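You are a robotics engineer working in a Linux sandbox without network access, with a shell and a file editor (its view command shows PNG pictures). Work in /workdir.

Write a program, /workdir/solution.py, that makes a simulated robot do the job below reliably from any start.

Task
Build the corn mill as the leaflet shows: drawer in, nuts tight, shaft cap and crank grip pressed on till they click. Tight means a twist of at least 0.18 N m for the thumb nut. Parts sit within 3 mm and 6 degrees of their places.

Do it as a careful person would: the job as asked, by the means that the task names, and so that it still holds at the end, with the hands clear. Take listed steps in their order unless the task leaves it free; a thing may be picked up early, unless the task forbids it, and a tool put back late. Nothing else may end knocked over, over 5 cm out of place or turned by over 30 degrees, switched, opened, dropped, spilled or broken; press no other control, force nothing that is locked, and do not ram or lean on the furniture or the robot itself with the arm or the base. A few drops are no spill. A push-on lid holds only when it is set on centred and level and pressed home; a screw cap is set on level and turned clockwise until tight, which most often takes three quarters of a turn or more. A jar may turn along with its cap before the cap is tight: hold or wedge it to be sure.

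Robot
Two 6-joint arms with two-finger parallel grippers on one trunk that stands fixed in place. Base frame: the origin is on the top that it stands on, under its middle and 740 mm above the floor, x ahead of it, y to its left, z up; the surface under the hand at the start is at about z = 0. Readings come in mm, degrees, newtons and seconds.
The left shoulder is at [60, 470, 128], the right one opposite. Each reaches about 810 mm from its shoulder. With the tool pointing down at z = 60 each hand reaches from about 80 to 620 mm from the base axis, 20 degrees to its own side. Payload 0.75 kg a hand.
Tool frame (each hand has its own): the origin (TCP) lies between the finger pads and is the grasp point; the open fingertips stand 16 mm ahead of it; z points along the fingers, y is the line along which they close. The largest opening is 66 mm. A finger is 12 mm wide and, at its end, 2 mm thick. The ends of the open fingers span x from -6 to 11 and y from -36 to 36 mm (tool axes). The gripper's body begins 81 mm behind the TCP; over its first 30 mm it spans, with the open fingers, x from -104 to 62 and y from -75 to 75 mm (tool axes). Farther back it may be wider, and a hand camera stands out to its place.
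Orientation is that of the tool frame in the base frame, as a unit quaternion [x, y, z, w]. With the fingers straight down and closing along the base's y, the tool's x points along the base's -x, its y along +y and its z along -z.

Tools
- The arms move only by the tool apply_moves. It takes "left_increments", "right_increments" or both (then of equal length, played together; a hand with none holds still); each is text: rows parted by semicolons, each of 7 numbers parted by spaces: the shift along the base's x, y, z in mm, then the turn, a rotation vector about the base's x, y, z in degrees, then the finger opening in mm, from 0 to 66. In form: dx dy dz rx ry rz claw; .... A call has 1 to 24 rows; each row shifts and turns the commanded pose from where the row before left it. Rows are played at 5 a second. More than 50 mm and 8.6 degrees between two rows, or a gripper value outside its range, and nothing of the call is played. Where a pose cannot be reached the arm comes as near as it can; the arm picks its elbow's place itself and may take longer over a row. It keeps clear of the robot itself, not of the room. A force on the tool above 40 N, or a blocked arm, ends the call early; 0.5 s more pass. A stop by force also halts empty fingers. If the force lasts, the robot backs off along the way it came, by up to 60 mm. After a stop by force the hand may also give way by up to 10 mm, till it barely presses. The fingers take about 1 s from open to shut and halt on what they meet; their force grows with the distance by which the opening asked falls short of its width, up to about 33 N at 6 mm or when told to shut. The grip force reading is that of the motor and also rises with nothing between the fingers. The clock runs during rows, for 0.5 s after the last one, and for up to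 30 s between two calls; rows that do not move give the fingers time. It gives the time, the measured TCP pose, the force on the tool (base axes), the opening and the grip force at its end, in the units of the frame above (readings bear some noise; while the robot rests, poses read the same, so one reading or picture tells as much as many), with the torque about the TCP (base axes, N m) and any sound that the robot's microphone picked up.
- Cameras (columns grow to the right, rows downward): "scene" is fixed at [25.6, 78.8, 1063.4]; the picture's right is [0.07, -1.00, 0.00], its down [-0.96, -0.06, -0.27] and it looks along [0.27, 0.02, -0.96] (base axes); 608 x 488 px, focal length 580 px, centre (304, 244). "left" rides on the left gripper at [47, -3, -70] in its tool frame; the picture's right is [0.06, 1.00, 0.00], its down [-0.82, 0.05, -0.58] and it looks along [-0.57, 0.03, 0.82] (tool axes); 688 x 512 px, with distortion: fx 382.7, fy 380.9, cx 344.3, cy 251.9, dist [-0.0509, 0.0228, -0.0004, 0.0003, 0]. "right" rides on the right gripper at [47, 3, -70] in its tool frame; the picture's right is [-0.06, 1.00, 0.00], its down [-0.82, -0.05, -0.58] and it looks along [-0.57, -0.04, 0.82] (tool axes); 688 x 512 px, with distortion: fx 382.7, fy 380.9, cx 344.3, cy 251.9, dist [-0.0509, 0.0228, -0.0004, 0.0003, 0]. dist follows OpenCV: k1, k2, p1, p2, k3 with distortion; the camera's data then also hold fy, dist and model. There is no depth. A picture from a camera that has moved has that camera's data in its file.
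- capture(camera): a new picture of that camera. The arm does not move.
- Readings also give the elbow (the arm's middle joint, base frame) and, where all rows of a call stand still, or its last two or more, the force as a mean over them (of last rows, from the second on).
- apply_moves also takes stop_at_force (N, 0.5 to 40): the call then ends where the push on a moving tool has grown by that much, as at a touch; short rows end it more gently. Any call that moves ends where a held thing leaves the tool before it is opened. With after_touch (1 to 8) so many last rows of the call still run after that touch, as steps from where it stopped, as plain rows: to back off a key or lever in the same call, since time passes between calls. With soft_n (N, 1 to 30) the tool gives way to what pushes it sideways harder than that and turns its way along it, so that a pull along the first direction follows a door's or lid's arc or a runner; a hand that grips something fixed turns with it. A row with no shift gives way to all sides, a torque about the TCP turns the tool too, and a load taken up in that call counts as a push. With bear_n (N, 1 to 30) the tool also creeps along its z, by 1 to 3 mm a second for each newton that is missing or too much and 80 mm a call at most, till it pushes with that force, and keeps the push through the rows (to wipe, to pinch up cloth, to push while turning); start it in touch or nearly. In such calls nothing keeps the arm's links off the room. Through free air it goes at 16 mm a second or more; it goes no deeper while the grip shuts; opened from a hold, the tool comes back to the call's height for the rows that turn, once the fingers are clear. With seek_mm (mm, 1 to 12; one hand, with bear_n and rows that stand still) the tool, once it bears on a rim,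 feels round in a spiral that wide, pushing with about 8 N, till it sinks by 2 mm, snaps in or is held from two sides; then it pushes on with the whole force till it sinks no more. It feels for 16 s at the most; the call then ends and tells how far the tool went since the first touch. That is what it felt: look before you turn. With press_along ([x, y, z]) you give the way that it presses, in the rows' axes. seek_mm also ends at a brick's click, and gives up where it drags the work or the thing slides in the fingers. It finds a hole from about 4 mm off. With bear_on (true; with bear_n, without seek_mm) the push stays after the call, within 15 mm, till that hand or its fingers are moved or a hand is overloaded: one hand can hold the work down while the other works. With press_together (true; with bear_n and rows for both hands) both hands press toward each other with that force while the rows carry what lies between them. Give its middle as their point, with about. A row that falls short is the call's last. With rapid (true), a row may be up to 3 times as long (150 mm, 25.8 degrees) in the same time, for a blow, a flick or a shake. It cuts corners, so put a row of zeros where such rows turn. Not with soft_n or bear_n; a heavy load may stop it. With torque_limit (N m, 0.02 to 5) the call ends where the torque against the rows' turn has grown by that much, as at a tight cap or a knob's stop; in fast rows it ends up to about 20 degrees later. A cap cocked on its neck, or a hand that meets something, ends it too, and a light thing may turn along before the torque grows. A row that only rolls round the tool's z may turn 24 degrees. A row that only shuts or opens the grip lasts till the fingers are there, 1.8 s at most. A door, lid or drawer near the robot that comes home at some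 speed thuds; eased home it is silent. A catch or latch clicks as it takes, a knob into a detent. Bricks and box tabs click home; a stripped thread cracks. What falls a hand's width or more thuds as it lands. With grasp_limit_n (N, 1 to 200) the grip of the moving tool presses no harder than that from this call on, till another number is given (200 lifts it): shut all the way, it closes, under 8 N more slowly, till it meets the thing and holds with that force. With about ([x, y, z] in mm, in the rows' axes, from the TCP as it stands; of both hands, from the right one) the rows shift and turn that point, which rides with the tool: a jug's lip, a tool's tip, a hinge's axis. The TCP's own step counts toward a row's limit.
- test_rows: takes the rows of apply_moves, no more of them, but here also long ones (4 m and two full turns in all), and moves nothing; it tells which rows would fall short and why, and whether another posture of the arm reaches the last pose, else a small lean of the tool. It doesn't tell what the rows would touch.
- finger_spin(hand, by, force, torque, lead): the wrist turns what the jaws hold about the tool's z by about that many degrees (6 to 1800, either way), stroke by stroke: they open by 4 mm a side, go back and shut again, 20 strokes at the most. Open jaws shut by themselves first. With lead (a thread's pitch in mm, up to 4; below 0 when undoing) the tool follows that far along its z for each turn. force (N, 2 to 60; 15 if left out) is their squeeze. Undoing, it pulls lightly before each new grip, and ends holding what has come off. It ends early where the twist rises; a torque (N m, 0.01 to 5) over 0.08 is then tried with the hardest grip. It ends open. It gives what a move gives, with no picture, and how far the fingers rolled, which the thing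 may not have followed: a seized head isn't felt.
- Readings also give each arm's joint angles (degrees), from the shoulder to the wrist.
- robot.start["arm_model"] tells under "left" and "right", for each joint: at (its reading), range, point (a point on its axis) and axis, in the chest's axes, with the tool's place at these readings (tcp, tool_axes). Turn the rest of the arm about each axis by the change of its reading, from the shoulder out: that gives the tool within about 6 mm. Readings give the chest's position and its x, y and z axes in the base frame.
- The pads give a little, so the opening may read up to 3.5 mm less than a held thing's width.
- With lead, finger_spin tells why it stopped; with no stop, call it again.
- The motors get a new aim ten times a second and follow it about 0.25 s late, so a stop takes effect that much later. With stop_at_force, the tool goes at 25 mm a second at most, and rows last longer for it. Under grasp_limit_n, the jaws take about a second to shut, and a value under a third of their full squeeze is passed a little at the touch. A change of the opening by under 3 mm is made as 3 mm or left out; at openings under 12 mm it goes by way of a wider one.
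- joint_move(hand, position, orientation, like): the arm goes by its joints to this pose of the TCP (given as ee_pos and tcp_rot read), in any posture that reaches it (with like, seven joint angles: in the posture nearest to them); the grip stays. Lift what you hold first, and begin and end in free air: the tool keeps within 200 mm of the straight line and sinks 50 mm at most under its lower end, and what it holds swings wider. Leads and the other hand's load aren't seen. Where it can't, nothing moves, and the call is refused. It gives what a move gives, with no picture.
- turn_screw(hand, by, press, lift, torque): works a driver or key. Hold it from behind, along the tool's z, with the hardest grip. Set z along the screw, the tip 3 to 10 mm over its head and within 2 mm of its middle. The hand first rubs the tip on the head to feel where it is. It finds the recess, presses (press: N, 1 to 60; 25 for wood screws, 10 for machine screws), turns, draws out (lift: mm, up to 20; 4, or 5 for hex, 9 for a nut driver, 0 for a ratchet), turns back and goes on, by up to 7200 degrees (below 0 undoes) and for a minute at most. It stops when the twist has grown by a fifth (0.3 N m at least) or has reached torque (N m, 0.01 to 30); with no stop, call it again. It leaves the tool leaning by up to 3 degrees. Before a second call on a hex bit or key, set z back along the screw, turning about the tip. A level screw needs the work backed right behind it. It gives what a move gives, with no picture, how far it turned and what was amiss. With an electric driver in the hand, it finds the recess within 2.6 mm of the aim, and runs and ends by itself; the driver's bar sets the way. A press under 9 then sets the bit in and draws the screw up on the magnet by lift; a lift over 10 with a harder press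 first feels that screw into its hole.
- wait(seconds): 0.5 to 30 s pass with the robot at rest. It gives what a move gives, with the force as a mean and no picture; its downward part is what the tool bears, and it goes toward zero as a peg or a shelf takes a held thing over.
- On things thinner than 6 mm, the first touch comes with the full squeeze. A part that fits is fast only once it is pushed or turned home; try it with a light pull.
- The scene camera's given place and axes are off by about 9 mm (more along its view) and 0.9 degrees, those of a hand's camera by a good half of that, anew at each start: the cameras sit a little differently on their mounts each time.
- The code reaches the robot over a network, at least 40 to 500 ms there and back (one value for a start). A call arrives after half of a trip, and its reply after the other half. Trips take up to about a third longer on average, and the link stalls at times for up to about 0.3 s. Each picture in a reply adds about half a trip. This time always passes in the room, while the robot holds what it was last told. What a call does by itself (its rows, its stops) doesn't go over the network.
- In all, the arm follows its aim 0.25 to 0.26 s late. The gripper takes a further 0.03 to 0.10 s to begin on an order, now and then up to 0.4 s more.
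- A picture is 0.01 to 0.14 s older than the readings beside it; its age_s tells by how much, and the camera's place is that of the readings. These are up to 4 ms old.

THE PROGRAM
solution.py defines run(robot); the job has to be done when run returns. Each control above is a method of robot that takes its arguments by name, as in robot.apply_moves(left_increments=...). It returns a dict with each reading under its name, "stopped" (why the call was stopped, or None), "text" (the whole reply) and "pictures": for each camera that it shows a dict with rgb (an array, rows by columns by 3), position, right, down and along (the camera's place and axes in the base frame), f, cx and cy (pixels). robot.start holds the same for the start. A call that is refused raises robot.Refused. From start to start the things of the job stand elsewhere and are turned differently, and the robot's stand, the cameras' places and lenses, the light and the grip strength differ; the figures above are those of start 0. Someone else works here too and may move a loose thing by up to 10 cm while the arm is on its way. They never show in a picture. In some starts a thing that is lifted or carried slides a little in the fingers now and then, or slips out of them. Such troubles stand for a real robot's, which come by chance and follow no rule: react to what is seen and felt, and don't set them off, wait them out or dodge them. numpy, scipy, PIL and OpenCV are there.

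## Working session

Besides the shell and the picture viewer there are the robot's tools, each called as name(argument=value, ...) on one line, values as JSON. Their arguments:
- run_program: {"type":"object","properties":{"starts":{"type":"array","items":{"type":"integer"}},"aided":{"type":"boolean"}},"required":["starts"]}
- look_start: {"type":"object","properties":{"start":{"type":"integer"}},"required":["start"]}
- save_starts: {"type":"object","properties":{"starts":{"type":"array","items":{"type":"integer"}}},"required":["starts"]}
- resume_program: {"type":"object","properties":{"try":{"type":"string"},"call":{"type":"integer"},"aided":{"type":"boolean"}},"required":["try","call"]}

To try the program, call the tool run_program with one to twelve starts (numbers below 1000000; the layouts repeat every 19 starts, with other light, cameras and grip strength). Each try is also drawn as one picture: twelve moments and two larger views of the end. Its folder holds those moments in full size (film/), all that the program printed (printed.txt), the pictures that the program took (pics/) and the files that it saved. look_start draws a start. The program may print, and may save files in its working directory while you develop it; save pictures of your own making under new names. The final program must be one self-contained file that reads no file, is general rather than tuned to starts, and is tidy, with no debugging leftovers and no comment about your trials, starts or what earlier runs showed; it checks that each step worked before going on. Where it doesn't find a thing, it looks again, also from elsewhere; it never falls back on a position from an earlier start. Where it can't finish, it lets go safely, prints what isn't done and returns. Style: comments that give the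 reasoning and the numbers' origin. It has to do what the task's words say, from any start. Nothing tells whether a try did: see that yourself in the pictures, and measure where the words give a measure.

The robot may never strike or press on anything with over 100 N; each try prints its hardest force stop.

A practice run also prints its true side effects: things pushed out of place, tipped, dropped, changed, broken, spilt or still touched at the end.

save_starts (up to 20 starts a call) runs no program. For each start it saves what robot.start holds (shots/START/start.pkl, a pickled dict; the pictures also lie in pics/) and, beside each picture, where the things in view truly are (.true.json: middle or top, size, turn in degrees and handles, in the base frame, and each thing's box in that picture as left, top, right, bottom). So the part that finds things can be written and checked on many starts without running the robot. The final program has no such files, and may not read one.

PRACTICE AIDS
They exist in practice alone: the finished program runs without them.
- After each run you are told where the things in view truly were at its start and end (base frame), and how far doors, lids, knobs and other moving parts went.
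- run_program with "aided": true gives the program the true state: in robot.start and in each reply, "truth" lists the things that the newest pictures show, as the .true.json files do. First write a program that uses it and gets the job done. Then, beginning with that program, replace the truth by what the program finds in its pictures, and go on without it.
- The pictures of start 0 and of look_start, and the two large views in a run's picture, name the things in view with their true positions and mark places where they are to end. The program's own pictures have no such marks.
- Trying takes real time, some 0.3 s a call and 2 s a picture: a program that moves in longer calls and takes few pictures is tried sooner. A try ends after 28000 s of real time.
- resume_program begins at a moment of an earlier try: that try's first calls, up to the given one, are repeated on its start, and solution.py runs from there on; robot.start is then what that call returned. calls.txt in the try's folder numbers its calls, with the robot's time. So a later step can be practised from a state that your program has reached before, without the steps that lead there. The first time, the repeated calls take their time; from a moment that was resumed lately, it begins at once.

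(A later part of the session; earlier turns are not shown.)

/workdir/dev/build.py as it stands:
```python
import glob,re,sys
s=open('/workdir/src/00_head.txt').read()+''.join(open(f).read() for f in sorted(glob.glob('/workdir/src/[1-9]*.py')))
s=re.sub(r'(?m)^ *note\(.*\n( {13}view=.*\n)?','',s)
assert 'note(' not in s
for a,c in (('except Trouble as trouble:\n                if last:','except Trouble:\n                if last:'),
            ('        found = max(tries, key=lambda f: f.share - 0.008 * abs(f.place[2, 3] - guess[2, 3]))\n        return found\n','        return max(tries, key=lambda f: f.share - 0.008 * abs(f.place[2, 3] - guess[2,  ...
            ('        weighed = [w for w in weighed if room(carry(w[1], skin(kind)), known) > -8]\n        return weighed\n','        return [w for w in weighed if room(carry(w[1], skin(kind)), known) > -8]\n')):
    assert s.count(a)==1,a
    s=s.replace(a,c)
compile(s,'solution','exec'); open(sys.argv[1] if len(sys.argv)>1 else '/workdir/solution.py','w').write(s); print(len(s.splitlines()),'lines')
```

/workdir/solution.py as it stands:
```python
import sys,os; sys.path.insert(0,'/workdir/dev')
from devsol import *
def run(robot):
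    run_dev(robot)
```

```bash
cd /workdir && python3 dev/build.py /tmp/built.py && python3 dev/unused.py /tmp/built.py; wc -l /tmp/built.py; sed -n 1,420p /tmp/built.py
```

```text
2669 lines
unused arg blocks rays 229
longest 120 >130: 0 >120: 0
['    """The places where a picture best shows a shape: its edges are tried, in each of the poses,', '            # Its knob may be hidden, so it is also tried about its last place.', '        kind, tried = thing.kind, []', '            if merit < -0.12 or len(tried) > 1:', '            if any(np.linalg.norm(point - other) < 25 for other in tried):', '            tried.append(point)']
triple blank 0
2669 /tmp/built.py
"""Builds the hand corn mill in the order of its leaflet.

The hand cameras find and measure all things by fitting the edges of solid models, whose sizes
were measured from pictures of the parts. The mill's body serves as a landmark on which each arm
learns the errors of its readings. The body is slid to where the left hand can work on it from
straight above; the right hand brings over the parts that the left one cannot reach. Each step is
checked by sight, touch or sound, and is begun anew when a part has slipped, fallen or been moved.
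"""
import contextlib
import functools
import itertools

import cv2
import numpy as np
from scipy.spatial.transform import Rotation

# ------------------------------------------------------------------------------------------ poses
# Lengths are in mm and angles in degrees. A pose is a 4 x 4 matrix.

UP = np.array([0.0, 0.0, 1.0])


def pose(rot=None, at=(0, 0, 0)):
    T = np.eye(4)
    if rot is not None:
        T[:3, :3] = rot
    T[:3, 3] = at
    return T


def turn(rotvec):
    return Rotation.from_rotvec(np.asarray(rotvec, float), degrees=True).as_matrix()


def rotvec(rot):
    return Rotation.from_matrix(rot[:3, :3]).as_rotvec(degrees=True)


def upright(x, y, z=0.0, yaw=0.0):
    return pose(turn([0, 0, yaw]), (x, y, z))


def inverse(T):
    return pose(T[:3, :3].T, -T[:3, :3].T @ T[:3, 3])


def carry(T, points):
    return np.asarray(points, float) @ T[:3, :3].T + T[:3, 3]


def shifted(T, by):
    return pose(T[:3, :3], T[:3, 3] + np.asarray(by, float))


def nudged(T, step, about=None):
    """T shifted by step[:3] and turned by step[3:] about a point (its origin if none is given)."""
    about = T[:3, 3] if about is None else about
    rot = turn(step[3:])
    return pose(rot @ T[:3, :3], rot @ (T[:3, 3] - about) + about + step[:3])


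def gap(A, B):
    """The step that takes pose B to pose A."""
    return np.r_[A[:3, 3] - B[:3, 3], rotvec(A[:3, :3] @ B[:3, :3].T)]


def unit(v):
    v = np.asarray(v, float)
    return v / (np.linalg.norm(v, axis=-1, keepdims=True) + 1e-12)


def wrap(angle, period=360.0):
    return (angle + period / 2) % period - period / 2


def bearing(v):
    return float(np.degrees(np.arctan2(v[1], v[0])))


def heading(angle):
    return np.array([np.cos(np.radians(angle)), np.sin(np.radians(angle)), 0.0])


def yaw_of(T):
    return bearing(T[:3, 0])


def lean_of(T):
    return float(np.degrees(np.arccos(np.clip(T[2, 2], -1, 1))))


def swing(a, b):
    """The shortest rotation vector that takes direction a to direction b."""
    a, b = unit(a), unit(b)
    return unit(np.cross(a, b)) * np.degrees(np.arccos(np.clip(a @ b, -1, 1)))


# ----------------------------------------------------------------------------------------- solids
# Each solid tells which edges it shows to an eye (points, their directions, how much they count)
# and which rays it blocks.

def spread(length, step, least=2):
    n = max(least, int(length / step + 0.37))
    return (np.arange(n) + 0.5) / n


class Lathe:
    """A turned solid. Its profile of (radius, height[, crease]) runs from the bottom round the
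    outside to the top. A corner counts where it forms the outline, and elsewhere as much as its
    crease value says; one with a negative value never counts."""

    def __init__(self, profile, place=None, weight=1.0):
        self.rz = np.array([p[:2] for p in profile], float)
        self.crease = [p[2] if len(p) > 2 else 0.0 for p in profile]
        self.place = np.eye(4) if place is None else place
        self.weight = weight
        run = unit(np.diff(self.rz, axis=0))
        self.normal = np.c_[run[:, 1], -run[:, 0]]

    def edges(self, eye, step):
        eye = carry(inverse(self.place), eye)
        far, side = np.hypot(eye[0], eye[1]), np.arctan2(eye[1], eye[0])
        out = []
        for k, (r, z) in enumerate(self.rz):
            if r <= 0 or self.crease[k] < 0:
                continue
            a = 2 * np.pi * spread(2 * np.pi * r, step, 16)
            faces = [n[0] * (far * np.cos(a - side) - r) + n[1] * (eye[2] - z) > 0
                     for n in self.normal[[max(k - 1, 0), min(k, len(self.normal) - 1)]]]
            w = np.where(faces[0] != faces[1], 1.0, np.where(faces[0], self.crease[k], 0.0))
            out.append(np.c_[r * np.cos(a), r * np.sin(a), z + 0 * a, -np.sin(a), np.cos(a), 0 * a, w])
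        for (r0, z0), (r1, z1), n in zip(self.rz, self.rz[1:], self.normal):
            cosine = (n[0] * r0 + n[1] * (z0 - eye[2])) / (n[0] * far + 1e-9)
            if n[0] > 0.2 and abs(cosine) < 1 and z1 - z0 > 2:
                s = spread(np.hypot(r1 - r0, z1 - z0), step)[:, None]
                for a in side + np.arccos(cosine) * np.array([-1, 1]):
                    p, q = (np.array([r * np.cos(a), r * np.sin(a), z]) for r, z in ((r0, z0), (r1, z1)))
                    out.append(np.c_[p + s * (q - p), np.tile(unit(q - p), (len(s), 1)), np.ones(len(s))])
        out = np.vstack(out)
        return carry(self.place, out[:, :3]), out[:, 3:6] @ self.place[:3, :3].T, out[:, 6] * self.weight

    def blocks(self, points, rays):
        p = carry(inverse(self.place), points)[:, :, None]
        d = (rays @ self.place[:3, :3])[:, :, None]
        # The walls are sunk a little, so that a ray that grazes them passes.
        r0, z0 = (self.rz[:-1] - 0.05 * self.normal).T
        r1, z1 = (self.rz[1:] - 0.05 * self.normal).T
        z1 = np.where(np.abs(z1 - z0) < 1e-3, z0 + 1e-3, z1)
        slope = (r1 - r0) / (z1 - z0)
        here, grows = r0 + slope * (p[:, 2] - z0), slope * d[:, 2]
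        a = d[:, 0] ** 2 + d[:, 1] ** 2 - grows ** 2
        b = p[:, 0] * d[:, 0] + p[:, 1] * d[:, 1] - here * grows
        c = p[:, 0] ** 2 + p[:, 1] ** 2 - here ** 2
        root = b * b - a * c
        hit = np.zeros(len(points), bool)
        for sign in (-1, 1):
            t = (-b + sign * np.sqrt(np.abs(root))) / (a + 1e-12)
            along = (p[:, 2] + t * d[:, 2] - z0) / (z1 - z0)
            hit |= ((root > 0) & (t > 0.4) & (along >= 0) & (along <= 1)).any(axis=1)
        return hit


class Prism:
    """An upright solid over a convex, anticlockwise outline. crease says how much its edges count
    where they do not form the outline; bevel is the radius to which they are rounded."""

    def __init__(self, outline, low, high, crease=0.0, bevel=0.0, place=None, weight=1.0, foot=1.0):
        ring = np.array(outline, float)
        n = len(ring)
        run = unit(np.roll(ring, -1, axis=0) - ring)
        self.normal = np.vstack([np.c_[run[:, 1], -run[:, 0], np.zeros(n)], -UP, UP])
        self.reach = np.r_[(self.normal[:n, :2] * ring).sum(axis=1), -low, high]
        self.lines = []
        for k in range(n):
            a, b = ring[k], ring[(k + 1) % n]
            self.lines += [(np.r_[a, low], np.r_[b, low], k, n, foot),
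                           (np.r_[a, high], np.r_[b, high], k, n + 1, 1.0),
                           (np.r_[a, low], np.r_[a, high], k, (k - 1) % n, 1.0)]
        self.crease, self.bevel, self.weight = crease, bevel, weight
        self.place = np.eye(4) if place is None else place

    def edges(self, eye, step):
        eye = carry(inverse(self.place), eye)
        facing = self.normal @ eye > self.reach
        out = [np.zeros((0, 7))]
        for a, b, f, g, w in self.lines:
            if not (facing[f] or facing[g]):
                continue
            along, corner = unit(b - a), self.normal[f] + self.normal[g]
            bulge = unit(corner)
            if facing[f] != facing[g]:
                bulge = unit(np.cross(along, eye - a))
                bulge *= np.sign(bulge @ corner)
            else:
                w = w * self.crease
            inset = self.bevel * (bulge - corner / (1 + self.normal[f] @ self.normal[g]))
            s = spread(np.linalg.norm(b - a), step)[:, None]
            out.append(np.c_[a + inset + s * (b - a), np.tile(along, (len(s), 1)), np.full(len(s), w)])
        out = np.vstack(out)
        return carry(self.place, out[:, :3]), out[:, 3:6] @ self.place[:3, :3].T, out[:, 6] * self.weight

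    def blocks(self, points, rays):
        room = self.reach - 0.05 - 0.3 * self.bevel - carry(inverse(self.place), points) @ self.normal.T
        speed = rays @ self.place[:3, :3] @ self.normal.T
        t = room / np.where(np.abs(speed) < 1e-9, 1e-9, speed)
        enters = np.where(speed < 0, t, -np.inf).max(axis=1)
        leaves = np.where(speed >= 0, t, np.inf).min(axis=1)
        return leaves > np.maximum(enters, 0.4) + 2 * self.bevel


def box(x0, x1, y0, y1, z0, z1, **kw):
    return Prism([(x0, y0), (x1, y0), (x1, y1), (x0, y1)], z0, z1, **kw)


class Line:
    """A line on a surface, such as the rim of a hole. It shows from the side that `side` points to."""

    def __init__(self, points, side=UP, weight=1.0):
        self.points, self.side, self.weight = np.array(points, float), np.array(side, float), weight

    def edges(self, eye, step):
        runs = np.diff(self.points, axis=0)
        far = np.r_[0, np.cumsum(np.linalg.norm(runs, axis=1))]
        s = spread(far[-1], step, 12) * far[-1]
        k = np.searchsorted(far, s) - 1
        p = self.points[k] + unit(runs[k]) * (s - far[k])[:, None]
        return p, unit(runs[k]), self.weight * ((eye - p) @ self.side > 0)

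    def blocks(self, points, rays):
        return np.zeros(len(points), bool)


def circle(x, y, z, radius, corners=48):
    a = np.radians(np.arange(corners + 1) * 360.0 / corners)
    return np.c_[x + radius * np.cos(a), y + radius * np.sin(a), z + 0 * a]


class Shape:
    """A rigid set of solids. Another shape can be one of them, at a given place."""

    def __init__(self, solids, place=None, weight=1.0, hides=True):
        self.solids, self.weight, self.hides = list(solids), weight, hides
        self.place = np.eye(4) if place is None else place

    def at(self, place, weight=1.0):
        return Shape([self], place, weight)

    def edges(self, eye, step):
        eye = carry(inverse(self.place), eye)
        p, t, w = (np.concatenate(part) for part in zip(*(s.edges(eye, step) for s in self.solids)))
        return carry(self.place, p), t @ self.place[:3, :3].T, w * self.weight

    def blocks(self, points, rays):
        points, rays = carry(inverse(self.place), points), rays @ self.place[:3, :3]
        return np.any([s.blocks(points, rays) for s in self.solids], axis=0) & self.hides


# --------------------------------------------------------------------------------------- pictures

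class View:
    """A picture with its camera. `hidden` marks what the robot's own fingers cover."""

    def __init__(self, picture, place=None):
        self.rgb = np.asarray(picture["rgb"])[:, :, :3].astype(np.float32)
        self.focal = np.array([picture["f"], picture.get("fy", picture["f"])], float)
        self.centre = np.array([picture["cx"], picture["cy"]], float) - 0.5
        self.dist = np.array(picture.get("dist", [0] * 5), float)
        if place is None:
            u, _, v = np.linalg.svd(np.column_stack([picture[k] for k in ("right", "down", "along")]))
            place = pose(u @ v, picture["position"])
        self.place = place
        self.hidden = np.zeros(self.rgb.shape[:2], bool)
        self.smooth = cv2.GaussianBlur(self.rgb, (0, 0), 0.6)
        self.slants = {}

    @property
    def eye(self):
        return self.place[:3, 3]

    def project(self, points):
        p = (points - self.eye) @ self.place[:3, :3]
        x, y = (p[..., k] / np.maximum(p[..., 2], 1.0) for k in (0, 1))
        k1, k2, p1, p2, k3 = self.dist
        r = np.minimum(x * x + y * y, 2.0)
        grow = 1 + r * (k1 + r * (k2 + r * k3))
        return np.stack([x * grow + 2 * p1 * x * y + p2 * (r + 2 * x * x),
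                         y * grow + p1 * (r + 2 * y * y) + 2 * p2 * x * y], axis=-1) * self.focal + self.centre

    def rays(self, pixels):
        flat = (np.asarray(pixels, float).reshape(-1, 1, 2) - self.centre) / self.focal
        flat = cv2.undistortPoints(flat, np.eye(3), self.dist)[:, 0]
        return unit(np.c_[flat, np.ones(len(flat))] @ self.place[:3, :3].T)

    def on_level(self, pixels, z):
        rays = self.rays(pixels)
        return self.eye + rays * ((z - self.eye[2]) / np.minimum(rays[:, 2], -1e-3))[:, None]

    def shows(self, pixels, margin=4):
        (h, w), u, v = self.hidden.shape, pixels[..., 0], pixels[..., 1]
        return (u >= margin) & (u < w - margin) & (v >= margin) & (v < h - margin) & ~self.read(self.hidden, pixels)

    def slant(self, blur):
        """Per pixel, the direction of the edge there (as cosine and sine of twice its angle), of
        length 1 at a clear edge whatever the light, and near 0 in grain and soft shadow."""
        if blur not in self.slants:
            log = cv2.GaussianBlur(np.log(self.rgb + 14), (0, 0), 0.9)
            gx, gy = (cv2.Scharr(log, cv2.CV_32F, *d, scale=1 / 32) for d in ((1, 0), (0, 1)))
            power = (gx * gx + gy * gy).sum(axis=2) + 0.055 ** 2
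            both = np.dstack([(gx * gx - gy * gy).sum(axis=2), (2 * gx * gy).sum(axis=2)]) / power[..., None]
            self.slants[blur] = cv2.GaussianBlur(both, (0, 0), blur) if blur else both
        return self.slants[blur]

    def tint(self):
        """Per pixel ln(red / green), ln(blue / green) and ln(green). The camera's colour cast, and
        half of its exposure, are taken out by bringing the table's wood to the colour that it has
        in plain light."""
        red, green, blue = np.moveaxis(np.log(self.smooth + 4), 2, 0)
        tint = np.dstack([red - green, blue - green, green])
        wood = (np.abs(red - blue - 0.88) < 0.3) & (green > 4.3)
        if wood.mean() > 0.08:
            tint -= ((np.median(tint[wood], axis=0) - (0.35, -0.47, 4.9)) * (1, 1, 0.5)).astype(np.float32)
        return tint

    def coloured(self, colour):
        return np.any([cv2.inRange(self.tint, *ranges.T.copy())
                       for ranges in np.array(colour, float).reshape(-1, 3, 2)], axis=0)

    def read(self, image, pixels):
        u, v = np.rint(pixels[..., 0]).astype(int), np.rint(pixels[..., 1]).astype(int)
        return image[np.clip(v, 0, image.shape[0] - 1), np.clip(u, 0, image.shape[1] - 1)]

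    def cover(self, shape, place):
        """The pixels within a shape's convex outline."""
        points = self.outline(shape, place, (), 8.0, False)[0]
        points = carry(place, points)
        points = points[unit(points - self.eye) @ self.place[:3, 2] > 0.55]
        mask = np.zeros(self.hidden.shape, np.uint8)
        if len(points) > 2:
            cv2.fillConvexPoly(mask, cv2.convexHull(np.rint(self.project(points)).astype(np.int32)), 1)
        return mask > 0

    def pixels_of(self, shape, place):
        """Some hundred of the pixels that a shape fills."""
        v, u = np.nonzero(self.cover(shape, place) & ~self.hidden)
        pixels = np.c_[u, v][::1 + len(u) // 400]
        if not len(pixels):
            return pixels
        return pixels[shape.at(place).blocks(np.tile(self.eye, (len(pixels), 1)), self.rays(pixels))]

    def outline(self, shape, place, behind=(), spacing=5.0, framed=True):
        """The edges of a shape that this picture should show: points, directions and weights."""
        eye = carry(inverse(place), self.eye)
        points, runs, weights = shape.edges(eye, spacing * np.linalg.norm(eye) / self.focal[0])
        keep = (weights > 0) & (self.shows(self.project(carry(place, points))) | (not framed))
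        points, runs, weights = points[keep], runs[keep], weights[keep]
        keep = ~shape.blocks(points, unit(eye - points))
        world = carry(place, points)
        for other in behind:
            keep &= ~other.blocks(world, unit(self.eye - world))
        return points[keep], runs[keep], weights[keep]

    def trace(self, points, runs):
        """Pixels of edge points, the edges' normals there, and how many pixels a mm of edge takes."""
        pixels = self.project(points)
        along = (self.project(points + 0.1 * runs) - pixels) * 10
        return pixels, unit(along)[..., ::-1] * (1, -1), np.linalg.norm(along, axis=-1)

    def edges_near(self, pixels, normals, reach):
        """How far along each normal the best edge lies, and its contrast (0 where there is none)."""
        s = np.arange(-reach - 1.0, reach + 1.25, 0.5)
        line = pixels[:, None] + s[:, None] * normals[:, None]
        across = normals[:, None, ::-1] * (1, -1)
        colour = sum(cv2.remap(self.smooth, (line + k * across).astype(np.float32), None, cv2.INTER_LINEAR)
                     for k in (-1.5, 0, 1.5)) / 3
        change = np.linalg.norm(colour[:, 2:] - colour[:, :-2], axis=2)
        contrast = (change / (np.linalg.norm(colour[:, 1:-1], axis=2) + 40))[:, 1:-1]
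        before, here, after = change[:, :-2], change[:, 1:-1], change[:, 2:]
        peaks = (here >= before) & (here > after) & self.shows(line[:, 2:-2], 1)
        merit = peaks * np.sqrt(contrast) * np.exp(-0.5 * (s[2:-2] / (0.6 * reach)) ** 2)
        k = np.arange(len(pixels)), merit.argmax(axis=1)
        fine = 0.25 * (before[k] - after[k]) / np.minimum(before[k] - 2 * here[k] + after[k], -1e-6)
        return s[2:-2][k[1]] + np.clip(fine, -0.25, 0.25), contrast[k] * peaks[k]

    def agreement(self, points, runs, weights, blur=1.5, least=0.5):
        """How well edges lie on the picture's; `points` may hold many nearby places at once."""
        pixels = self.project(points)
        nx, ny = self.trace(points if points.ndim == 2 else points.mean(axis=0), runs)[1].T
        seen, slant = self.shows(pixels) * weights, self.read(self.slant(blur), pixels)
        match = slant[..., 0] * (nx * nx - ny * ny) + slant[..., 1] * 2 * nx * ny
        return (match * seen).sum(axis=-1) / np.maximum(seen.sum(axis=-1), least * weights.sum() + 1e-9)


class Fit:
    """A shape's pose as found in pictures, the share of its edges that were there, how many
    edge points that was, what they tell about the pose (an inverse covariance), and the share
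    among the edges that run in the least well met direction. A thing in plain view shows a share
    of 0.6 or more and clutter about a third; the limits used below lie between these."""

    def __init__(self, place, share=0.0, count=0, known=None, least=0.0):
        self.place, self.share, self.count, self.known, self.least = place, share, count, known, least


def fit(views, shape, guess, doubt, behind=(), reaches=(8, 5, 3, 2, 2), start=None, spacing=4.0, size_doubt=0.0):
    """Move a shape till its edges lie on those of the pictures. doubt is how far the guess may be
    off: along x, y, z and about them, or a whole covariance."""
    doubt = np.asarray(doubt, float)
    prior = np.linalg.inv(doubt) if doubt.ndim == 2 else np.diag(doubt ** -2)
    result = Fit(guess if start is None else start)
    for reach in reaches:
        found = []
        for view in views:
            points, runs, weights = view.outline(shape, result.place, behind, spacing)
            if len(points) < 4:
                continue
            pixels, normals, size = view.trace(carry(result.place, points), runs @ result.place[:3, :3].T)
            # Close by, a shape is not true to a pixel; there misses are counted in half millimetres.
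            zoom = np.clip(np.median(size) / 2, 1, 2.2)
            offset, contrast = view.edges_near(pixels, normals, round(reach * zoom))
            # An edge seen nearly end on has its points crowded together.
```

```bash
cd /workdir && ls runs/040_start93/pics | sort -n | tail -6; ls runs/040_start93/dbg | sort -n | tail -6; grep -n "nut" runs/040_start93/notes.txt | tail -20
```

```text
1338_left.json
1338_left.png
1352_left.json
1352_left.png
1355_left.json
1355_left.png
1276_145_mill.jpg
1276_146_crank.jpg
1290_147_mill.jpg
1290_148_crank.jpg
1293_149_mill.jpg
1293_150_drawer_gap.jpg
24:41 detect thumb nut False [34, 347, -246, 0] [20, 282, -246, 0]
25:41 detect thumb nut False [20, 282, -246, 0]
286:700 ## STEP 10 tighten the first nut
287:704 sight thumb nut 0.89 86 [-0.8 -2.2 -0.2 0.0 0.0 -0.0] 0.89
288:717 held thumb nut 0.85 74 24.80 [-0.3 -0.1 -0.0 -0.0 -0.0 0.0]
290:730 sight thumb nut 0.90 95 [-1.3 0.9 -0.1 -0.0 0.0 0.0] 0.80
292:743 held thumb nut 0.91 78 23.70 [-0.0 0.2 0.2 0.0 0.1 -0.0]
297:756 fitted thumb nut 0.91 91 [-0.0 -0.1 0.3 -0.3 0.1 -0.0]
324:879 fitted thumb nut 0.83 78 [-0.1 0.0 -0.5 -0.3 -0.0 -0.0]
325:879 == STATE 10 tighten the first nut 879 t None
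326:879 ## STEP 11 tighten the second nut
327:883 sight thumb nut 0.90 85 [-1.0 -2.5 -0.2 0.0 0.0 -0.0] 0.73
328:893 held thumb nut 0.83 71 24.40 [-0.1 -0.1 0.1 0.0 0.1 0.0]
330:907 sight thumb nut 0.95 95 [-0.9 1.0 -0.0 -0.0 0.0 0.0] 0.83
332:919 held thumb nut 0.99 88 24.80 [-0.1 0.1 -0.0 0.0 -0.1 -0.0]
337:933 fitted thumb nut 0.99 94 [0.1 0.4 0.5 -0.0 0.2 -0.0]
364:1053 fitted thumb nut 0.94 87 [0.8 0.6 -0.6 -0.7 0.7 -0.0]
365:1053 == STATE 11 tighten the second nut 1053 t None
```

```bash
cd /workdir && sed -n 420,860p /tmp/built.py
```

```text
            # An edge seen nearly end on has its points crowded together.
            weights = weights * np.minimum(size / (np.median(size) + 1e-9), 1)
            found.append((view, points, pixels + offset[:, None] * normals, normals / zoom, weights,
                          np.clip((contrast - 0.02) / 0.06, 0, 1)))
        if not found:
            return Fit(result.place)
        normals, weights, clear = (np.concatenate([f[k] for f in found]) for k in (3, 4, 5))

        def misses(place):
            return np.concatenate([((v.project(carry(place, p)) - at) * n).sum(axis=1) for v, p, at, n, _, _ in found])

        place = result.place
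        for _ in range(3):
            miss = misses(place)
            slope = np.column_stack([(misses(nudged(place, 0.02 * e)) - miss) / 0.02 for e in np.eye(6)])
            # Neighbouring edge points err alike, so each counts as good to 1.5 pixels only.
            trust = weights * clear / (1 + (miss / (0.3 * reach)) ** 2) ** 2 / 1.5 ** 2
            known, pull = slope.T @ (slope * trust[:, None]), slope.T @ (trust * miss)
            if len(views) == 1:
                # A thing that is a little smaller than its shape would seem farther away.
                farther = np.r_[(place[:3, 3] - views[0].eye) * size_doubt, 0, 0, 0]
                taken = np.outer(known @ farther, farther) / (1 + farther @ known @ farther)
                known, pull = known - taken @ known, pull - taken @ pull
            step = np.linalg.solve(known + prior, -pull - prior @ gap(place, guess))
            place = nudged(place, step)
        met = weights * (clear > 0.3) * (np.abs(misses(place)) < 1.1)
        part, whole = (normals.T @ (normals * w[:, None]) for w in (met, weights + 1e-6))
        least = np.linalg.eigvals(np.linalg.solve(whole + 1e-6 * np.eye(2), part)).real.min()
        result = Fit(place, met.sum() / (weights.sum() + 1e-9), int(met.sum()), known, least)
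    return result


def slide(view, shape, guess, reach, behind=(), yaws=(0,), blur=1.5):
    """The best place for a shape within `reach` mm across the line of sight, and its agreement."""
    sight = guess[:3, 3] - view.eye
    step = 1.3 * blur * np.linalg.norm(sight) / view.focal[0]
    a = unit(np.cross(sight, view.place[:3, 1]))
    grid = np.arange(-int(reach / step), int(reach / step) + 1) * step
    shifts = (grid[:, None, None] * a + grid[None, :, None] * unit(np.cross(sight, a))).reshape(-1, 3)
    best = (guess, -1.0)
    for yaw in yaws:
        place = nudged(guess, np.array([0, 0, 0, 0, 0, yaw], float))
        points, runs, weights = view.outline(shape, place, behind, 7.0)
        if len(points) < 6:
            continue
        score = view.agreement(carry(place, points) + shifts[:, None], runs @ place[:3, :3].T, weights, blur, 0.8)
        k = (score * (1 - 0.12 * (shifts ** 2).sum(axis=1) / reach ** 2)).argmax()
        if score[k] > best[1]:
            best = (shifted(place, shifts[k]), float(score[k]))
    return best


def fingers(width):
    """The edges of the two fingers that a hand camera sees against the room (tool frame), as
    traced in its pictures."""
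    lines = []
    for side in (-1, 1):
        def spot(x, y, z):
            return x, side * (y + width / 2), z
        lines += [Line([spot(8.8, -0.1, 16), spot(-1.1, -0.1, 16)], (1, 0, -1)),
                  Line([spot(-1.1, -0.1, 16), spot(-18.0, 4.64, -30.3)], (1, 0, -1)),
                  Line([spot(8.8, 1.9, 16), spot(16.1, 17.8, -20.3)], (1, 0, -1))]
    return Shape(lines)


def hide_fingers(view, tool, width):
    rim = np.array([(8.8, -0.1, 16), (8.8, 1.9, 16), (16.1, 17.8, -20.3), (22.4, 19, -40), (24, 50, -40)])
    back = np.array([(-28, 7.5, -58), (-18.0, 4.64, -30.3), (-1.1, -0.1, 16)])
    mask = np.zeros(view.hidden.shape, np.uint8)
    for side in (-1, 1):
        a, b = (view.project(carry(tool, (p + (0, width / 2, 0)) * (1, side, 1))) for p in (rim, back))
        corners = [(344 + side * 2000, a[-1, 1]), (344 + side * 2000, 2000), (b[0, 0], 2000)]
        cv2.fillPoly(mask, [np.rint(np.vstack([a, corners, b])).astype(np.int32)], 1)
    view.hidden = cv2.dilate(mask, np.ones((7, 7), np.uint8)) > 0


# ------------------------------------------------------------------------------- the mill's parts

# All sizes were measured in pictures of the parts, to some 0.5 mm. The mill's frame has its origin
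# on the table under the centre pin, x along the bridge and the drawer's opening toward -y.
# The rods' distance from the pin, three heights, and the crank's length between its centres:
ROD, ROD_TOP, PIN_TOP, DECK, THROW = 58.1, 184.0, 104.0, 75.5, 80.0
DECK_SHAPE = Shape([box(-73, 73, -67, 67, 66, DECK, crease=0.3),
                    Lathe([(30, DECK), (30, 83.5, 0.5), (25.3, 83.5, 0.5), (25.3, DECK, -1)], weight=0.5)])
BODY = Shape([
    DECK_SHAPE,
    box(-78, 78, -65, 73, 2, 13.5, bevel=3, foot=0.3, weight=0.6),
    box(-69.7, -53.3, -65, 65, 12.5, 67, crease=0.5, weight=0.6),
    box(53.3, 69.7, -65, 65, 12.5, 67, crease=0.5, weight=0.6),
    box(-54, 54, 53, 65, 12.5, 67, weight=0),
    Lathe([(3.8, 73, -1), (3.8, PIN_TOP - 2), (2.3, PIN_TOP), (0, PIN_TOP)], weight=0.5),
    Line([(-69.7, 65, 13.5), (69.7, 65, 13.5)], (0, 1, 0), 0.5),
    *(Line([(s * 53.3, -65, 13.5), (s * 69.7, -65, 13.5)], (0, -1, 0), 0.5) for s in (-1, 1)),
    *(Line([(s * 69.7, -65, 13.5), (s * 69.7, 65, 13.5)], (s, 0, 0), 0.5) for s in (-1, 1)),
    *(Lathe([(3.8, DECK), (3.8, ROD_TOP - 2), (2.6, ROD_TOP), (0, ROD_TOP)], pose(at=(s * ROD, 0, 0)))
      for s in (-1, 1))])


def tube(radius, bore, height):
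    return Lathe([(bore, 0, -1), (radius, 0), (radius, height, 0.5), (bore, height, 0.7), (bore, 0, -1)])


def pointing(at, yaw, lean=0.0, toward=None):
    """A tool pose with the fingers down and the camera looking along the bearing yaw. The
    fingertips are then swung out by lean, toward that bearing unless another is given."""
    out = heading(yaw if toward is None else toward)
    return pose(turn(lean * np.cross(out, UP)) @ turn([0, 0, yaw]) @ np.diag([-1.0, 1.0, -1.0]), at)


def pinch(at, yaw, lean=0.0, toward=None):
    """The tool pose that has the middle of the fingertips' ends at a point."""
    return pointing(at, yaw, lean, toward) @ pose(at=(-3.5, 0, -16))


def round_holds(tips):
    """Ways to take a turned part, with the fingertips `tips` above its foot. A leaning hand
    turns about a point 6 mm up the pads, so that they stay on the part."""
    return [pinch((0, 0, tips + 6), yaw, lean) @ pose(at=(0, 0, 6))
            for lean in (0, 12, 24) for yaw in range(0, 360, 15)]


class Kind:
    """What is known of a part: its shape (origin at its foot, as it stands in the mill), the room
    that it takes (blocks: x, y, half length, half width, corner radius, top), the width at
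    which it is held, the tool poses that hold it, and the turn after which it is the same again."""

    def __init__(self, name, shape, blocks, width=0.0, holds=(), period=360.0):
        self.name, self.shape, self.width, self.holds, self.period = name, shape, width, holds, period
        self.blocks = np.array(blocks, float).reshape(-1, 6)
        self.height, self.round = self.blocks[:, 5].max(), period < 20


def turned(name, solid, width, holds):
    return Kind(name, Shape([solid]), [(0, 0, 0, 0, *solid.rz.max(axis=0))], width, holds, 15.0)


MILL = Kind("mill body", BODY, [
    (0, 4, 75, 66, 3, 13.5), (0, 0, 72, 66, 1, DECK), (0, 0, 0, 0, 30, 83.5),
    (0, 0, 0, 0, 3.8, PIN_TOP), (ROD, 0, 0, 0, 3.8, ROD_TOP), (-ROD, 0, 0, 0, 3.8, ROD_TOP)])
# It is held by its front wall, beside the knob.
DRAWER = Kind("drawer", Shape([
    Shape([box(-51, 51, -47.3, 70.5, 0, 48.6, bevel=1.2, crease=0.2, foot=0.6)], hides=False),
    *(box(*wall, 0.5, 48.5, weight=0)
      for wall in ((-50, 50, -47, -44), (-50, 50, 66.5, 69.5), (-50, -47, -47, 69), (47, 50, -47, 69))),
    box(-50, 50, -47, 69, 0.5, 3.6, weight=0),
    *(Line([(-47, -44, z), (47, -44, z), (47, 66.5, z), (-47, 66.5, z), (-47, -44, z)], weight=0.5) for z in (3.7, 49)),
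    Lathe([(4.3, 0), (4.3, 9, -1), (10.9, 10.5), (10.9, 19.7, 0.3), (8.2, 22.7), (0, 22.7)],
          pose(turn([90, 0, 0]), (0, -47, 26.4)))]),
    [(0, 11, 50, 58, 1, 49), (0, -59, 0, 0, 11, 36)], 4.0,
    [pinch((side * 23, -46, 25), 90 + side * 90) for side in (-1, 1)])
SPRING = turned("spring", Lathe([(5.1, 0, -1), (6.8, 0), (7.8, 1), (7.8, 13), (6.8, 14), (5.1, 13, 0.7), (5.1, 0, -1)]),
                15.6, round_holds(5))
SHAFT = Kind("burr shaft",
             Shape([Lathe([(0, 0), (15.1, 0), (8.6, 26.3, 0.5), (4.9, 26.3, -1), (4.9, 100.3), (4.3, 100.3, -1),
                           (4.3, 113.7), (2.9, 113.7, -1), (2.9, 124.5), (1.9, 126), (0, 126)])]),
             [(0, 0, 0, 0, 15, 27), (0, 0, 0, 0, 4.8, 126)], 7.2, round_holds(102.5), 15.0)
RING = turned("ring burr", Lathe([(16, 0, -1), (23.8, 0), (23.8, 40, 0.5), (18, 40, 0.4), (16, 38, 0.7), (16, 0, -1)]),
              47.6, round_holds(31))
# It is wider than the hand opens, so it is held by the wall of its funnel, with the hand leaning along that.
HOPPER = Kind("hopper",
              Shape([Lathe([(24.5, 0, 0.5), (27.9, 0), (27.9, 32, -1), (43.6, 59), (43.6, 64, 0.3), (40.5, 64, 0.5),
                            (40.5, 60, -1), (24.5, 32.3, 0.5), (24.5, 0, -1)])]),
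              [(0, 0, 0, 0, 43.6, 64)], 4.5,
              [pinch(heading(side) * 34.2 + 44.3 * UP, side + way, 22.7, side + 180)
               for side in range(0, 360, 15) for way in (-90, 90)], 15.0)
PILLAR = turned("pillar", tube(7.9, 5.2, 78), 15.8, round_holds(61))
BRIDGE = Kind("bridge", Shape([box(-72, 72, -12, 12, 0, 12, crease=0.3, foot=0.6), Line(circle(0, 0, 12, 5.7)),
                               Line(circle(ROD, 0, 12, 4.9)), Line(circle(-ROD, 0, 12, 4.9))]),
              [(0, 0, 71, 11, 1, 12)], 24.0, [pinch((0, 0, 2.5), yaw) for yaw in (0, 180)], 180.0)
# It is held on the wrist's axis, about which it will be turned.
NUT = turned("thumb nut", Lathe([(5, 0, 0.7), (7.7, 0, 0.7), (7.7, 4.4, -1), (12.4, 4.4, 0.5),
                                 (12.4, 16, 0.5), (5, 16, 0.7), (5, 0, -1)]),
             25.0, [hold @ pose(at=(3.5, 0, 0)) for hold in round_holds(4)])
COLLAR = turned("collar", tube(16.7, 5.4, 22), 33.4, round_holds(8))
CRANK = Kind("crank", Shape([
    Lathe([(0, 0), (10.9, 0), (10.9, 16, 0.4), (0, 16)]), Line(circle(0, 0, 16, 4.7, 6)),
    Prism([(5, 6.9), (5, -6.9)] + [(81 + 6.9 * np.sin(a), -6.9 * np.cos(a)) for a in np.radians(range(0, 181, 30))],
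          0, 8, bevel=0.8, foot=0.6),
    Lathe([(3.9, 8), (3.9, 23), (3.2, 24), (0, 24)], pose(at=(THROW, 0, 0)))]),
    [(0, 0, 0, 0, 10.9, 16), (43, 0, 38, 0, 6.9, 8), (THROW, 0, 0, 0, 3.9, 24)], 21.8,
    [pointing((0, 0, 19.5), yaw) for yaw in (0, 180)])
GRIP = turned("crank grip", Lathe([(0, 0), (10.9, 0), (10.9, 18, -1), (15, 22), (15, 32, 0.3), (9, 37), (0, 37)]),
              30.0, round_holds(19))
CAP = turned("shaft cap", Lathe([(0, 0), (9, 0), (9, 13.2), (5, 17), (0, 17)]), 17.8, round_holds(4.5))


TRAY = Kind("tray", None, [(0, 0, 132, 92, 18, 12)], period=180.0)
TRAY_FLOOR = 4.0
PEG = Kind("peg", None, [(0, 0, 0, 0, 4, 15)])    # on the tray, one under each pillar
KIT = (DRAWER, SPRING, SHAFT, RING, HOPPER, PILLAR, PILLAR, BRIDGE, NUT, NUT, COLLAR, CRANK, GRIP, CAP)


# ------------------------------------------------------------------------------------------- arms

JOINTS = [0, 1, 3, 4, 5, 6]    # the third of the seven readings belongs to no joint


class Trouble(Exception):
    """A step did not go as meant."""


class Chain:
    """An arm's kinematics, from the model that the robot gives at the start."""

    def __init__(self, start, hand):
        model = start["arm_model"][hand]
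        chest = pose(np.array(start["chest axes"], float).T, start["chest position"])
        self.at, self.range = (np.array(model[k], float)[JOINTS] for k in ("at", "range"))
        self.points = carry(chest, np.array(model["point"])[JOINTS])
        self.axes = unit(np.array(model["axis"])[JOINTS] @ chest[:3, :3].T)
        u, _, v = np.linalg.svd(np.array(model["tool_axes"]).T)
        self.tool = chest @ pose(u @ v, model["tcp"])
        self.cross = np.array([np.cross(np.eye(3), a) for a in self.axes])

    def forward(self, q):
        """The tool's pose, how it moves with a degree of each joint, and where the joints are."""
        T, points, axes = np.eye(4), np.zeros((6, 3)), np.zeros((6, 3))
        for k, a in enumerate(np.radians(q - self.at)):
            points[k], axes[k] = T[:3, :3] @ self.points[k] + T[:3, 3], T[:3, :3] @ self.axes[k]
            rot = np.eye(3) + np.sin(a) * self.cross[k] + (1 - np.cos(a)) * self.cross[k] @ self.cross[k]
            T = T @ pose(rot, self.points[k] - rot @ self.points[k])
        T = T @ self.tool
        return T, np.vstack([np.radians(np.cross(axes, T[:3, 3] - points).T), axes.T]), points

    def solve(self, goal, q):
        """The joint angles nearest to q that give this pose, or None."""
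        for _ in range(40):
            T, slope, _ = self.forward(q)
            miss = gap(goal, T)
            if np.abs(miss).max() < 0.003:
                return wrap(q)
            step = np.linalg.solve(slope.T @ slope + 1e-4 * np.eye(6), slope.T @ miss)
            q = q + step * min(1.0, 15 / np.abs(step).max())
        return None


class Arm:
    """One arm. Its joints rest anywhere within a band of friction round their orders, so it keeps
    track of that band and orders each joint to the band's far side. `errors` holds what the
    pictures have told about the readings: six joint offsets and the camera's misplacement."""

    def __init__(self, robot, hand):
        self.robot, self.hand = robot, hand
        self.chain = Chain(robot.start, hand)
        self.shoulder = self.chain.points[1]
        self.errors = np.zeros(12)
        self.mount = None                                         # the camera's pose in the tool frame
        self.held, self.hold = None, None                         # a thing, and its pose in the tool frame
        self.band = np.array([0.1, 0.7, 0.1, 0.15, 0.15, 0.1])    # half of each joint's lost motion on reversing
        self.droop = np.zeros(6)                                  # the band's middle less the order
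        self.misses = []                                          # poses at which it bumped, or failed to grip
        self.snaps = 0                                            # how often something was heard to snap in
        self.take(robot.start)
        self.order, self.claw = self.q.copy(), min(self.width, 66.0)

    def take(self, reply):
        self.snaps += any(word in str(reply.get("heard")) for word in ("snap", "click"))
        self.read = pose(Rotation.from_quat(reply[self.hand + "_tcp_rot"]).as_matrix(), reply[self.hand + "_ee_pos"])
        self.width = reply[self.hand + "_grip_width"]
        self.force = np.array(reply[self.hand + "_force"], float)
        self.twist = reply[self.hand + "_wrist_torque"][2]
        # The TCP's place is read more finely than the joints, so it refines them.
        q = np.array(reply[self.hand + "_joint angles"], float)[JOINTS]
        T, slope, _ = self.chain.forward(q)
        self.q = q + np.linalg.pinv(slope[:3]) @ (self.read[:3, 3] - T[:3, 3])
        return reply

    def truly(self, q):
        """Where the tool is when the joints read q."""
        return self.chain.forward(q + self.errors[:6])[0] @ nudged(np.eye(4), self.errors[6:])

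    @property
    def tool(self):
        return self.truly(self.q)

    def range_to(self, point):
        return float(np.linalg.norm((point - self.shoulder)[:2]))

    def misses_at(self, tool):
        return sum(np.linalg.norm(gap(tool, other)) < 25 for other in self.misses)

    def joints_for(self, goal, stretch=594.0):
        """The readings at which the tool has this pose, or None. The wrist, 200 mm behind the TCP,
        is kept within `stretch` of the shoulder; the straight arm would give 606 mm."""
        wrist = carry(goal, (0, 0, -200))
        if np.linalg.norm(wrist - self.shoulder) > stretch or self.range_to(wrist) < 110:
            return None
        # Start from an elbow-up posture that faces the goal.
        near = np.array([bearing(wrist - self.shoulder) * self.chain.axes[0, 2], 0, 80, 0, 80, 0.0])
        T, slope, _ = self.chain.forward(near)
        near[5] = gap(goal, T)[3:] @ slope[3:, 5]
        q = self.chain.solve(goal @ inverse(nudged(np.eye(4), self.errors[6:])), near)
        if q is None:
            return None
        q = q - self.errors[:6]
        inside = np.all((q > self.chain.range[:, 0] + 4) & (q < self.chain.range[:, 1] - 4))
        return q if inside and q[4] > 15 and q[0] > -80 else None    # it does not go behind its shoulder

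    def call(self, name, **arguments):
        try:
            return self.take(getattr(self.robot, name)(**arguments))
        except self.robot.Refused as refusal:
            self.order = self.q - self.droop
            raise Trouble(f"the robot refused a move: {refusal}") from refusal

    def play(self, steps, claw=None, **options):
        """Play rows of six numbers each; tell why they were stopped, if they were."""
        self.claw = self.claw if claw is None else float(np.clip(claw, 0, 66))
        rows = [" ".join(f"{x:.3f}" for x in (*step, self.claw)) for step in steps]
        for k in range(0, len(rows), 24):
            reply = self.call("apply_moves", **{self.hand + "_increments": ";".join(rows[k:k + 24])}, **options)
            if reply["stopped"]:
                self.order = self.q - self.droop    # a stop leaves the arm where it is, not pushing
                if self.held is not None:
                    self.call("wait", seconds=1.0)    # time for the fingers to shut, if they are empty
                break
        if self.held is not None and self.claw == 0 and self.width < 0.8:
            thing, self.held = self.held, None
            thing.place = self.tool @ self.hold
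            thing.lose()
            raise Trouble(f"the {thing.kind.name} slipped out of the {self.hand} hand")
        return reply["stopped"]

    def between(self, a, b, shares):
        """Poses on the way from joints a to joints b. The TCP goes straight, and the tool turns as
        it would if all joints moved evenly, which keeps the wrist within its range."""
        first, last = (self.chain.forward(q)[0][:3, 3] for q in (a, b))
        return [pose(self.chain.forward(a + s * (b - a))[0][:3, :3], first + s * (last - first)) for s in shares]

    def steer(self, q, pace=45.0, learn=True, **options):
        """Go to where the joints read q, easing in and out, by `pace` mm a row at most. A row may
        be 50 mm and 8.6 degrees, and easing makes the longest one 1.5 times the mean."""
        way = np.where(np.abs(q - self.q) > 0.04, np.sign(q - self.q), 0)
        order = np.where(way != 0, q - self.droop + way * self.band, self.order)
        marks = self.between(self.order, order, np.linspace(0, 1, 9))
        steps = np.array([gap(b, a) for a, b in zip(marks, marks[1:])]).reshape(8, 2, 3)
        length, angle = 8 * np.linalg.norm(steps, axis=2).max(axis=0)
        s = np.linspace(0, 1, 2 + int(1.5 * max(length / pace, angle / 8.2)))
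        poses = self.between(self.order, order, s * s * (3 - 2 * s))
        before, self.order = self.q, order
        stopped = self.play([gap(b, a) for a, b in zip(poses, poses[1:])] + [np.zeros(6)], **options)
        if learn and not stopped:
            self.learn(before, way)
        return stopped

    def learn(self, before, way):
        lag = self.q - self.order
        moved = (self.q - before) * way > 0.05
        middle = np.where(moved, lag + way * self.band, np.clip(self.droop, lag - self.band, lag + self.band))
        # After a long move the load is a new one; after a short one half the miss is chance.
        self.droop = self.droop + (middle - self.droop) * (1.0 if np.abs(self.q - before).max() > 6 else 0.5)

    def move(self, goal, pace=45.0, **options):
        q = self.joints_for(goal, 601.0)
        if q is None:
            raise Trouble(f"the {self.hand} hand cannot reach {np.round(goal[:3, 3])}")
        return self.steer(q, pace, **options)

    def go(self, goal, pace=45.0, **options):
        """A move that has to run to its end. If it does not, the hand backs off the way it came."""
        before, stopped = self.q, self.move(goal, pace, **options)
        if stopped:
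            self.misses.append(goal)
            back = before - self.q
            self.steer(self.q + back * min(1.0, 15 / (np.abs(back).max() + 0.1)), 12, learn=False)
            raise Trouble(f"the {self.hand} hand was stopped: {stopped}")

    def settle(self, goal, point=(0, 0, 16), within=0.6, tries=6):
        """Creep up to a pose till a point of the tool frame is that near its place, sideways.
        Tell how near it has come."""
        for _ in range(tries):
            miss, askew = carry(goal, point) - carry(self.tool, point), np.abs(gap(goal, self.tool)[3:]).max()
            if np.hypot(*miss[:2]) < within and abs(miss[2]) < 1 + within and askew < 0.4 + within / 2:
                break
            self.go(goal, 20)
        return np.hypot(*(carry(goal, point) - carry(self.tool, point))[:2])

    def advance(self, goal, way, step, give, press=False, learn=True):
        """Go on to a pose in short steps along `way`; with `press`, till something bears against
        the hand. Tell how far short of the pose it came. The arm gives by about 1 mm a newton,
        so it is taken as held up once it lags by `give` mm."""
        lead = left = (goal - self.tool)[:3, 3] @ way
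        while True:
            lead, droop = max(lead - step, -give - 3 if press else min(-1.0, lead - 2)), self.droop
            self.go(shifted(goal, -lead * way), 14, learn=learn)
            left = (goal - self.tool)[:3, 3] @ way
            if left - lead > 2:
                self.droop = droop
            if left - lead > give or left < (-3 if press else 1) or lead <= -give - 3:
                return left

    def relax(self):
        """Stop pushing: order the joints to where they are."""
        poses = self.between(self.order, self.q - self.droop, (0, 0.5, 1))
        self.order = self.q - self.droop
        self.play([gap(b, a) for a, b in zip(poses, poses[1:])])

    def roll(self, angle, step=23.5, **options):
        """Turn the hand about its own axis, by the last joint alone; such rows may be 24 degrees."""
        rows = max(1, int(np.ceil(abs(angle) / step)))
        axis = self.chain.forward(self.order)[1][3:, 5]
        self.order = self.order + np.r_[np.zeros(5), angle]
        return self.play([np.r_[0, 0, 0, axis * angle / rows]] * rows + [np.zeros(6)], **options)

    def grip(self, claw):
        self.play([np.zeros(6)], claw)
        return self.width


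# -------------------------------------------------------------------------------------- clearance

# Blocks are rows of x, y, yaw, half length, half width, corner radius and top.
# These enclose the robot's own foot and camera mast:
MAST = [(0, 0, 0, 0, 0, 52, 70), (0, 0, 0, 0, 0, 34, 130), (-35, 0, 0, 0, 0, 30, 240), (-80, 0, 0, 0, 0, 30, 700)]


class Thing:
    """One real part or tray: where it was last seen, and whether it sits in the mill."""

    def __init__(self, kind, place=None):
        self.kind, self.place = kind, place
        self.seat = None       # its pose in the mill, once it is on it
        self.snapped = False   # whether it has been heard to go home
        self.rest = None       # where it stood last on the table
        self.haunt = None      # once it is lost, a block within which it will be

    @property
    def fitted(self):
        return self.seat is not None

    @property
    def upright(self):
        return lean_of(self.place) < 20

    def lose(self, top=0.0):
        wide = np.linalg.norm(skin(self.kind)[:, :2], axis=1).max()
        self.haunt = np.array([*self.at[:2], 0, 0, 0, 100 + wide, max(top, self.kind.height + 4, min(2 * wide, 90))])
        self.place = self.seat = None

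    @property
    def at(self):
```

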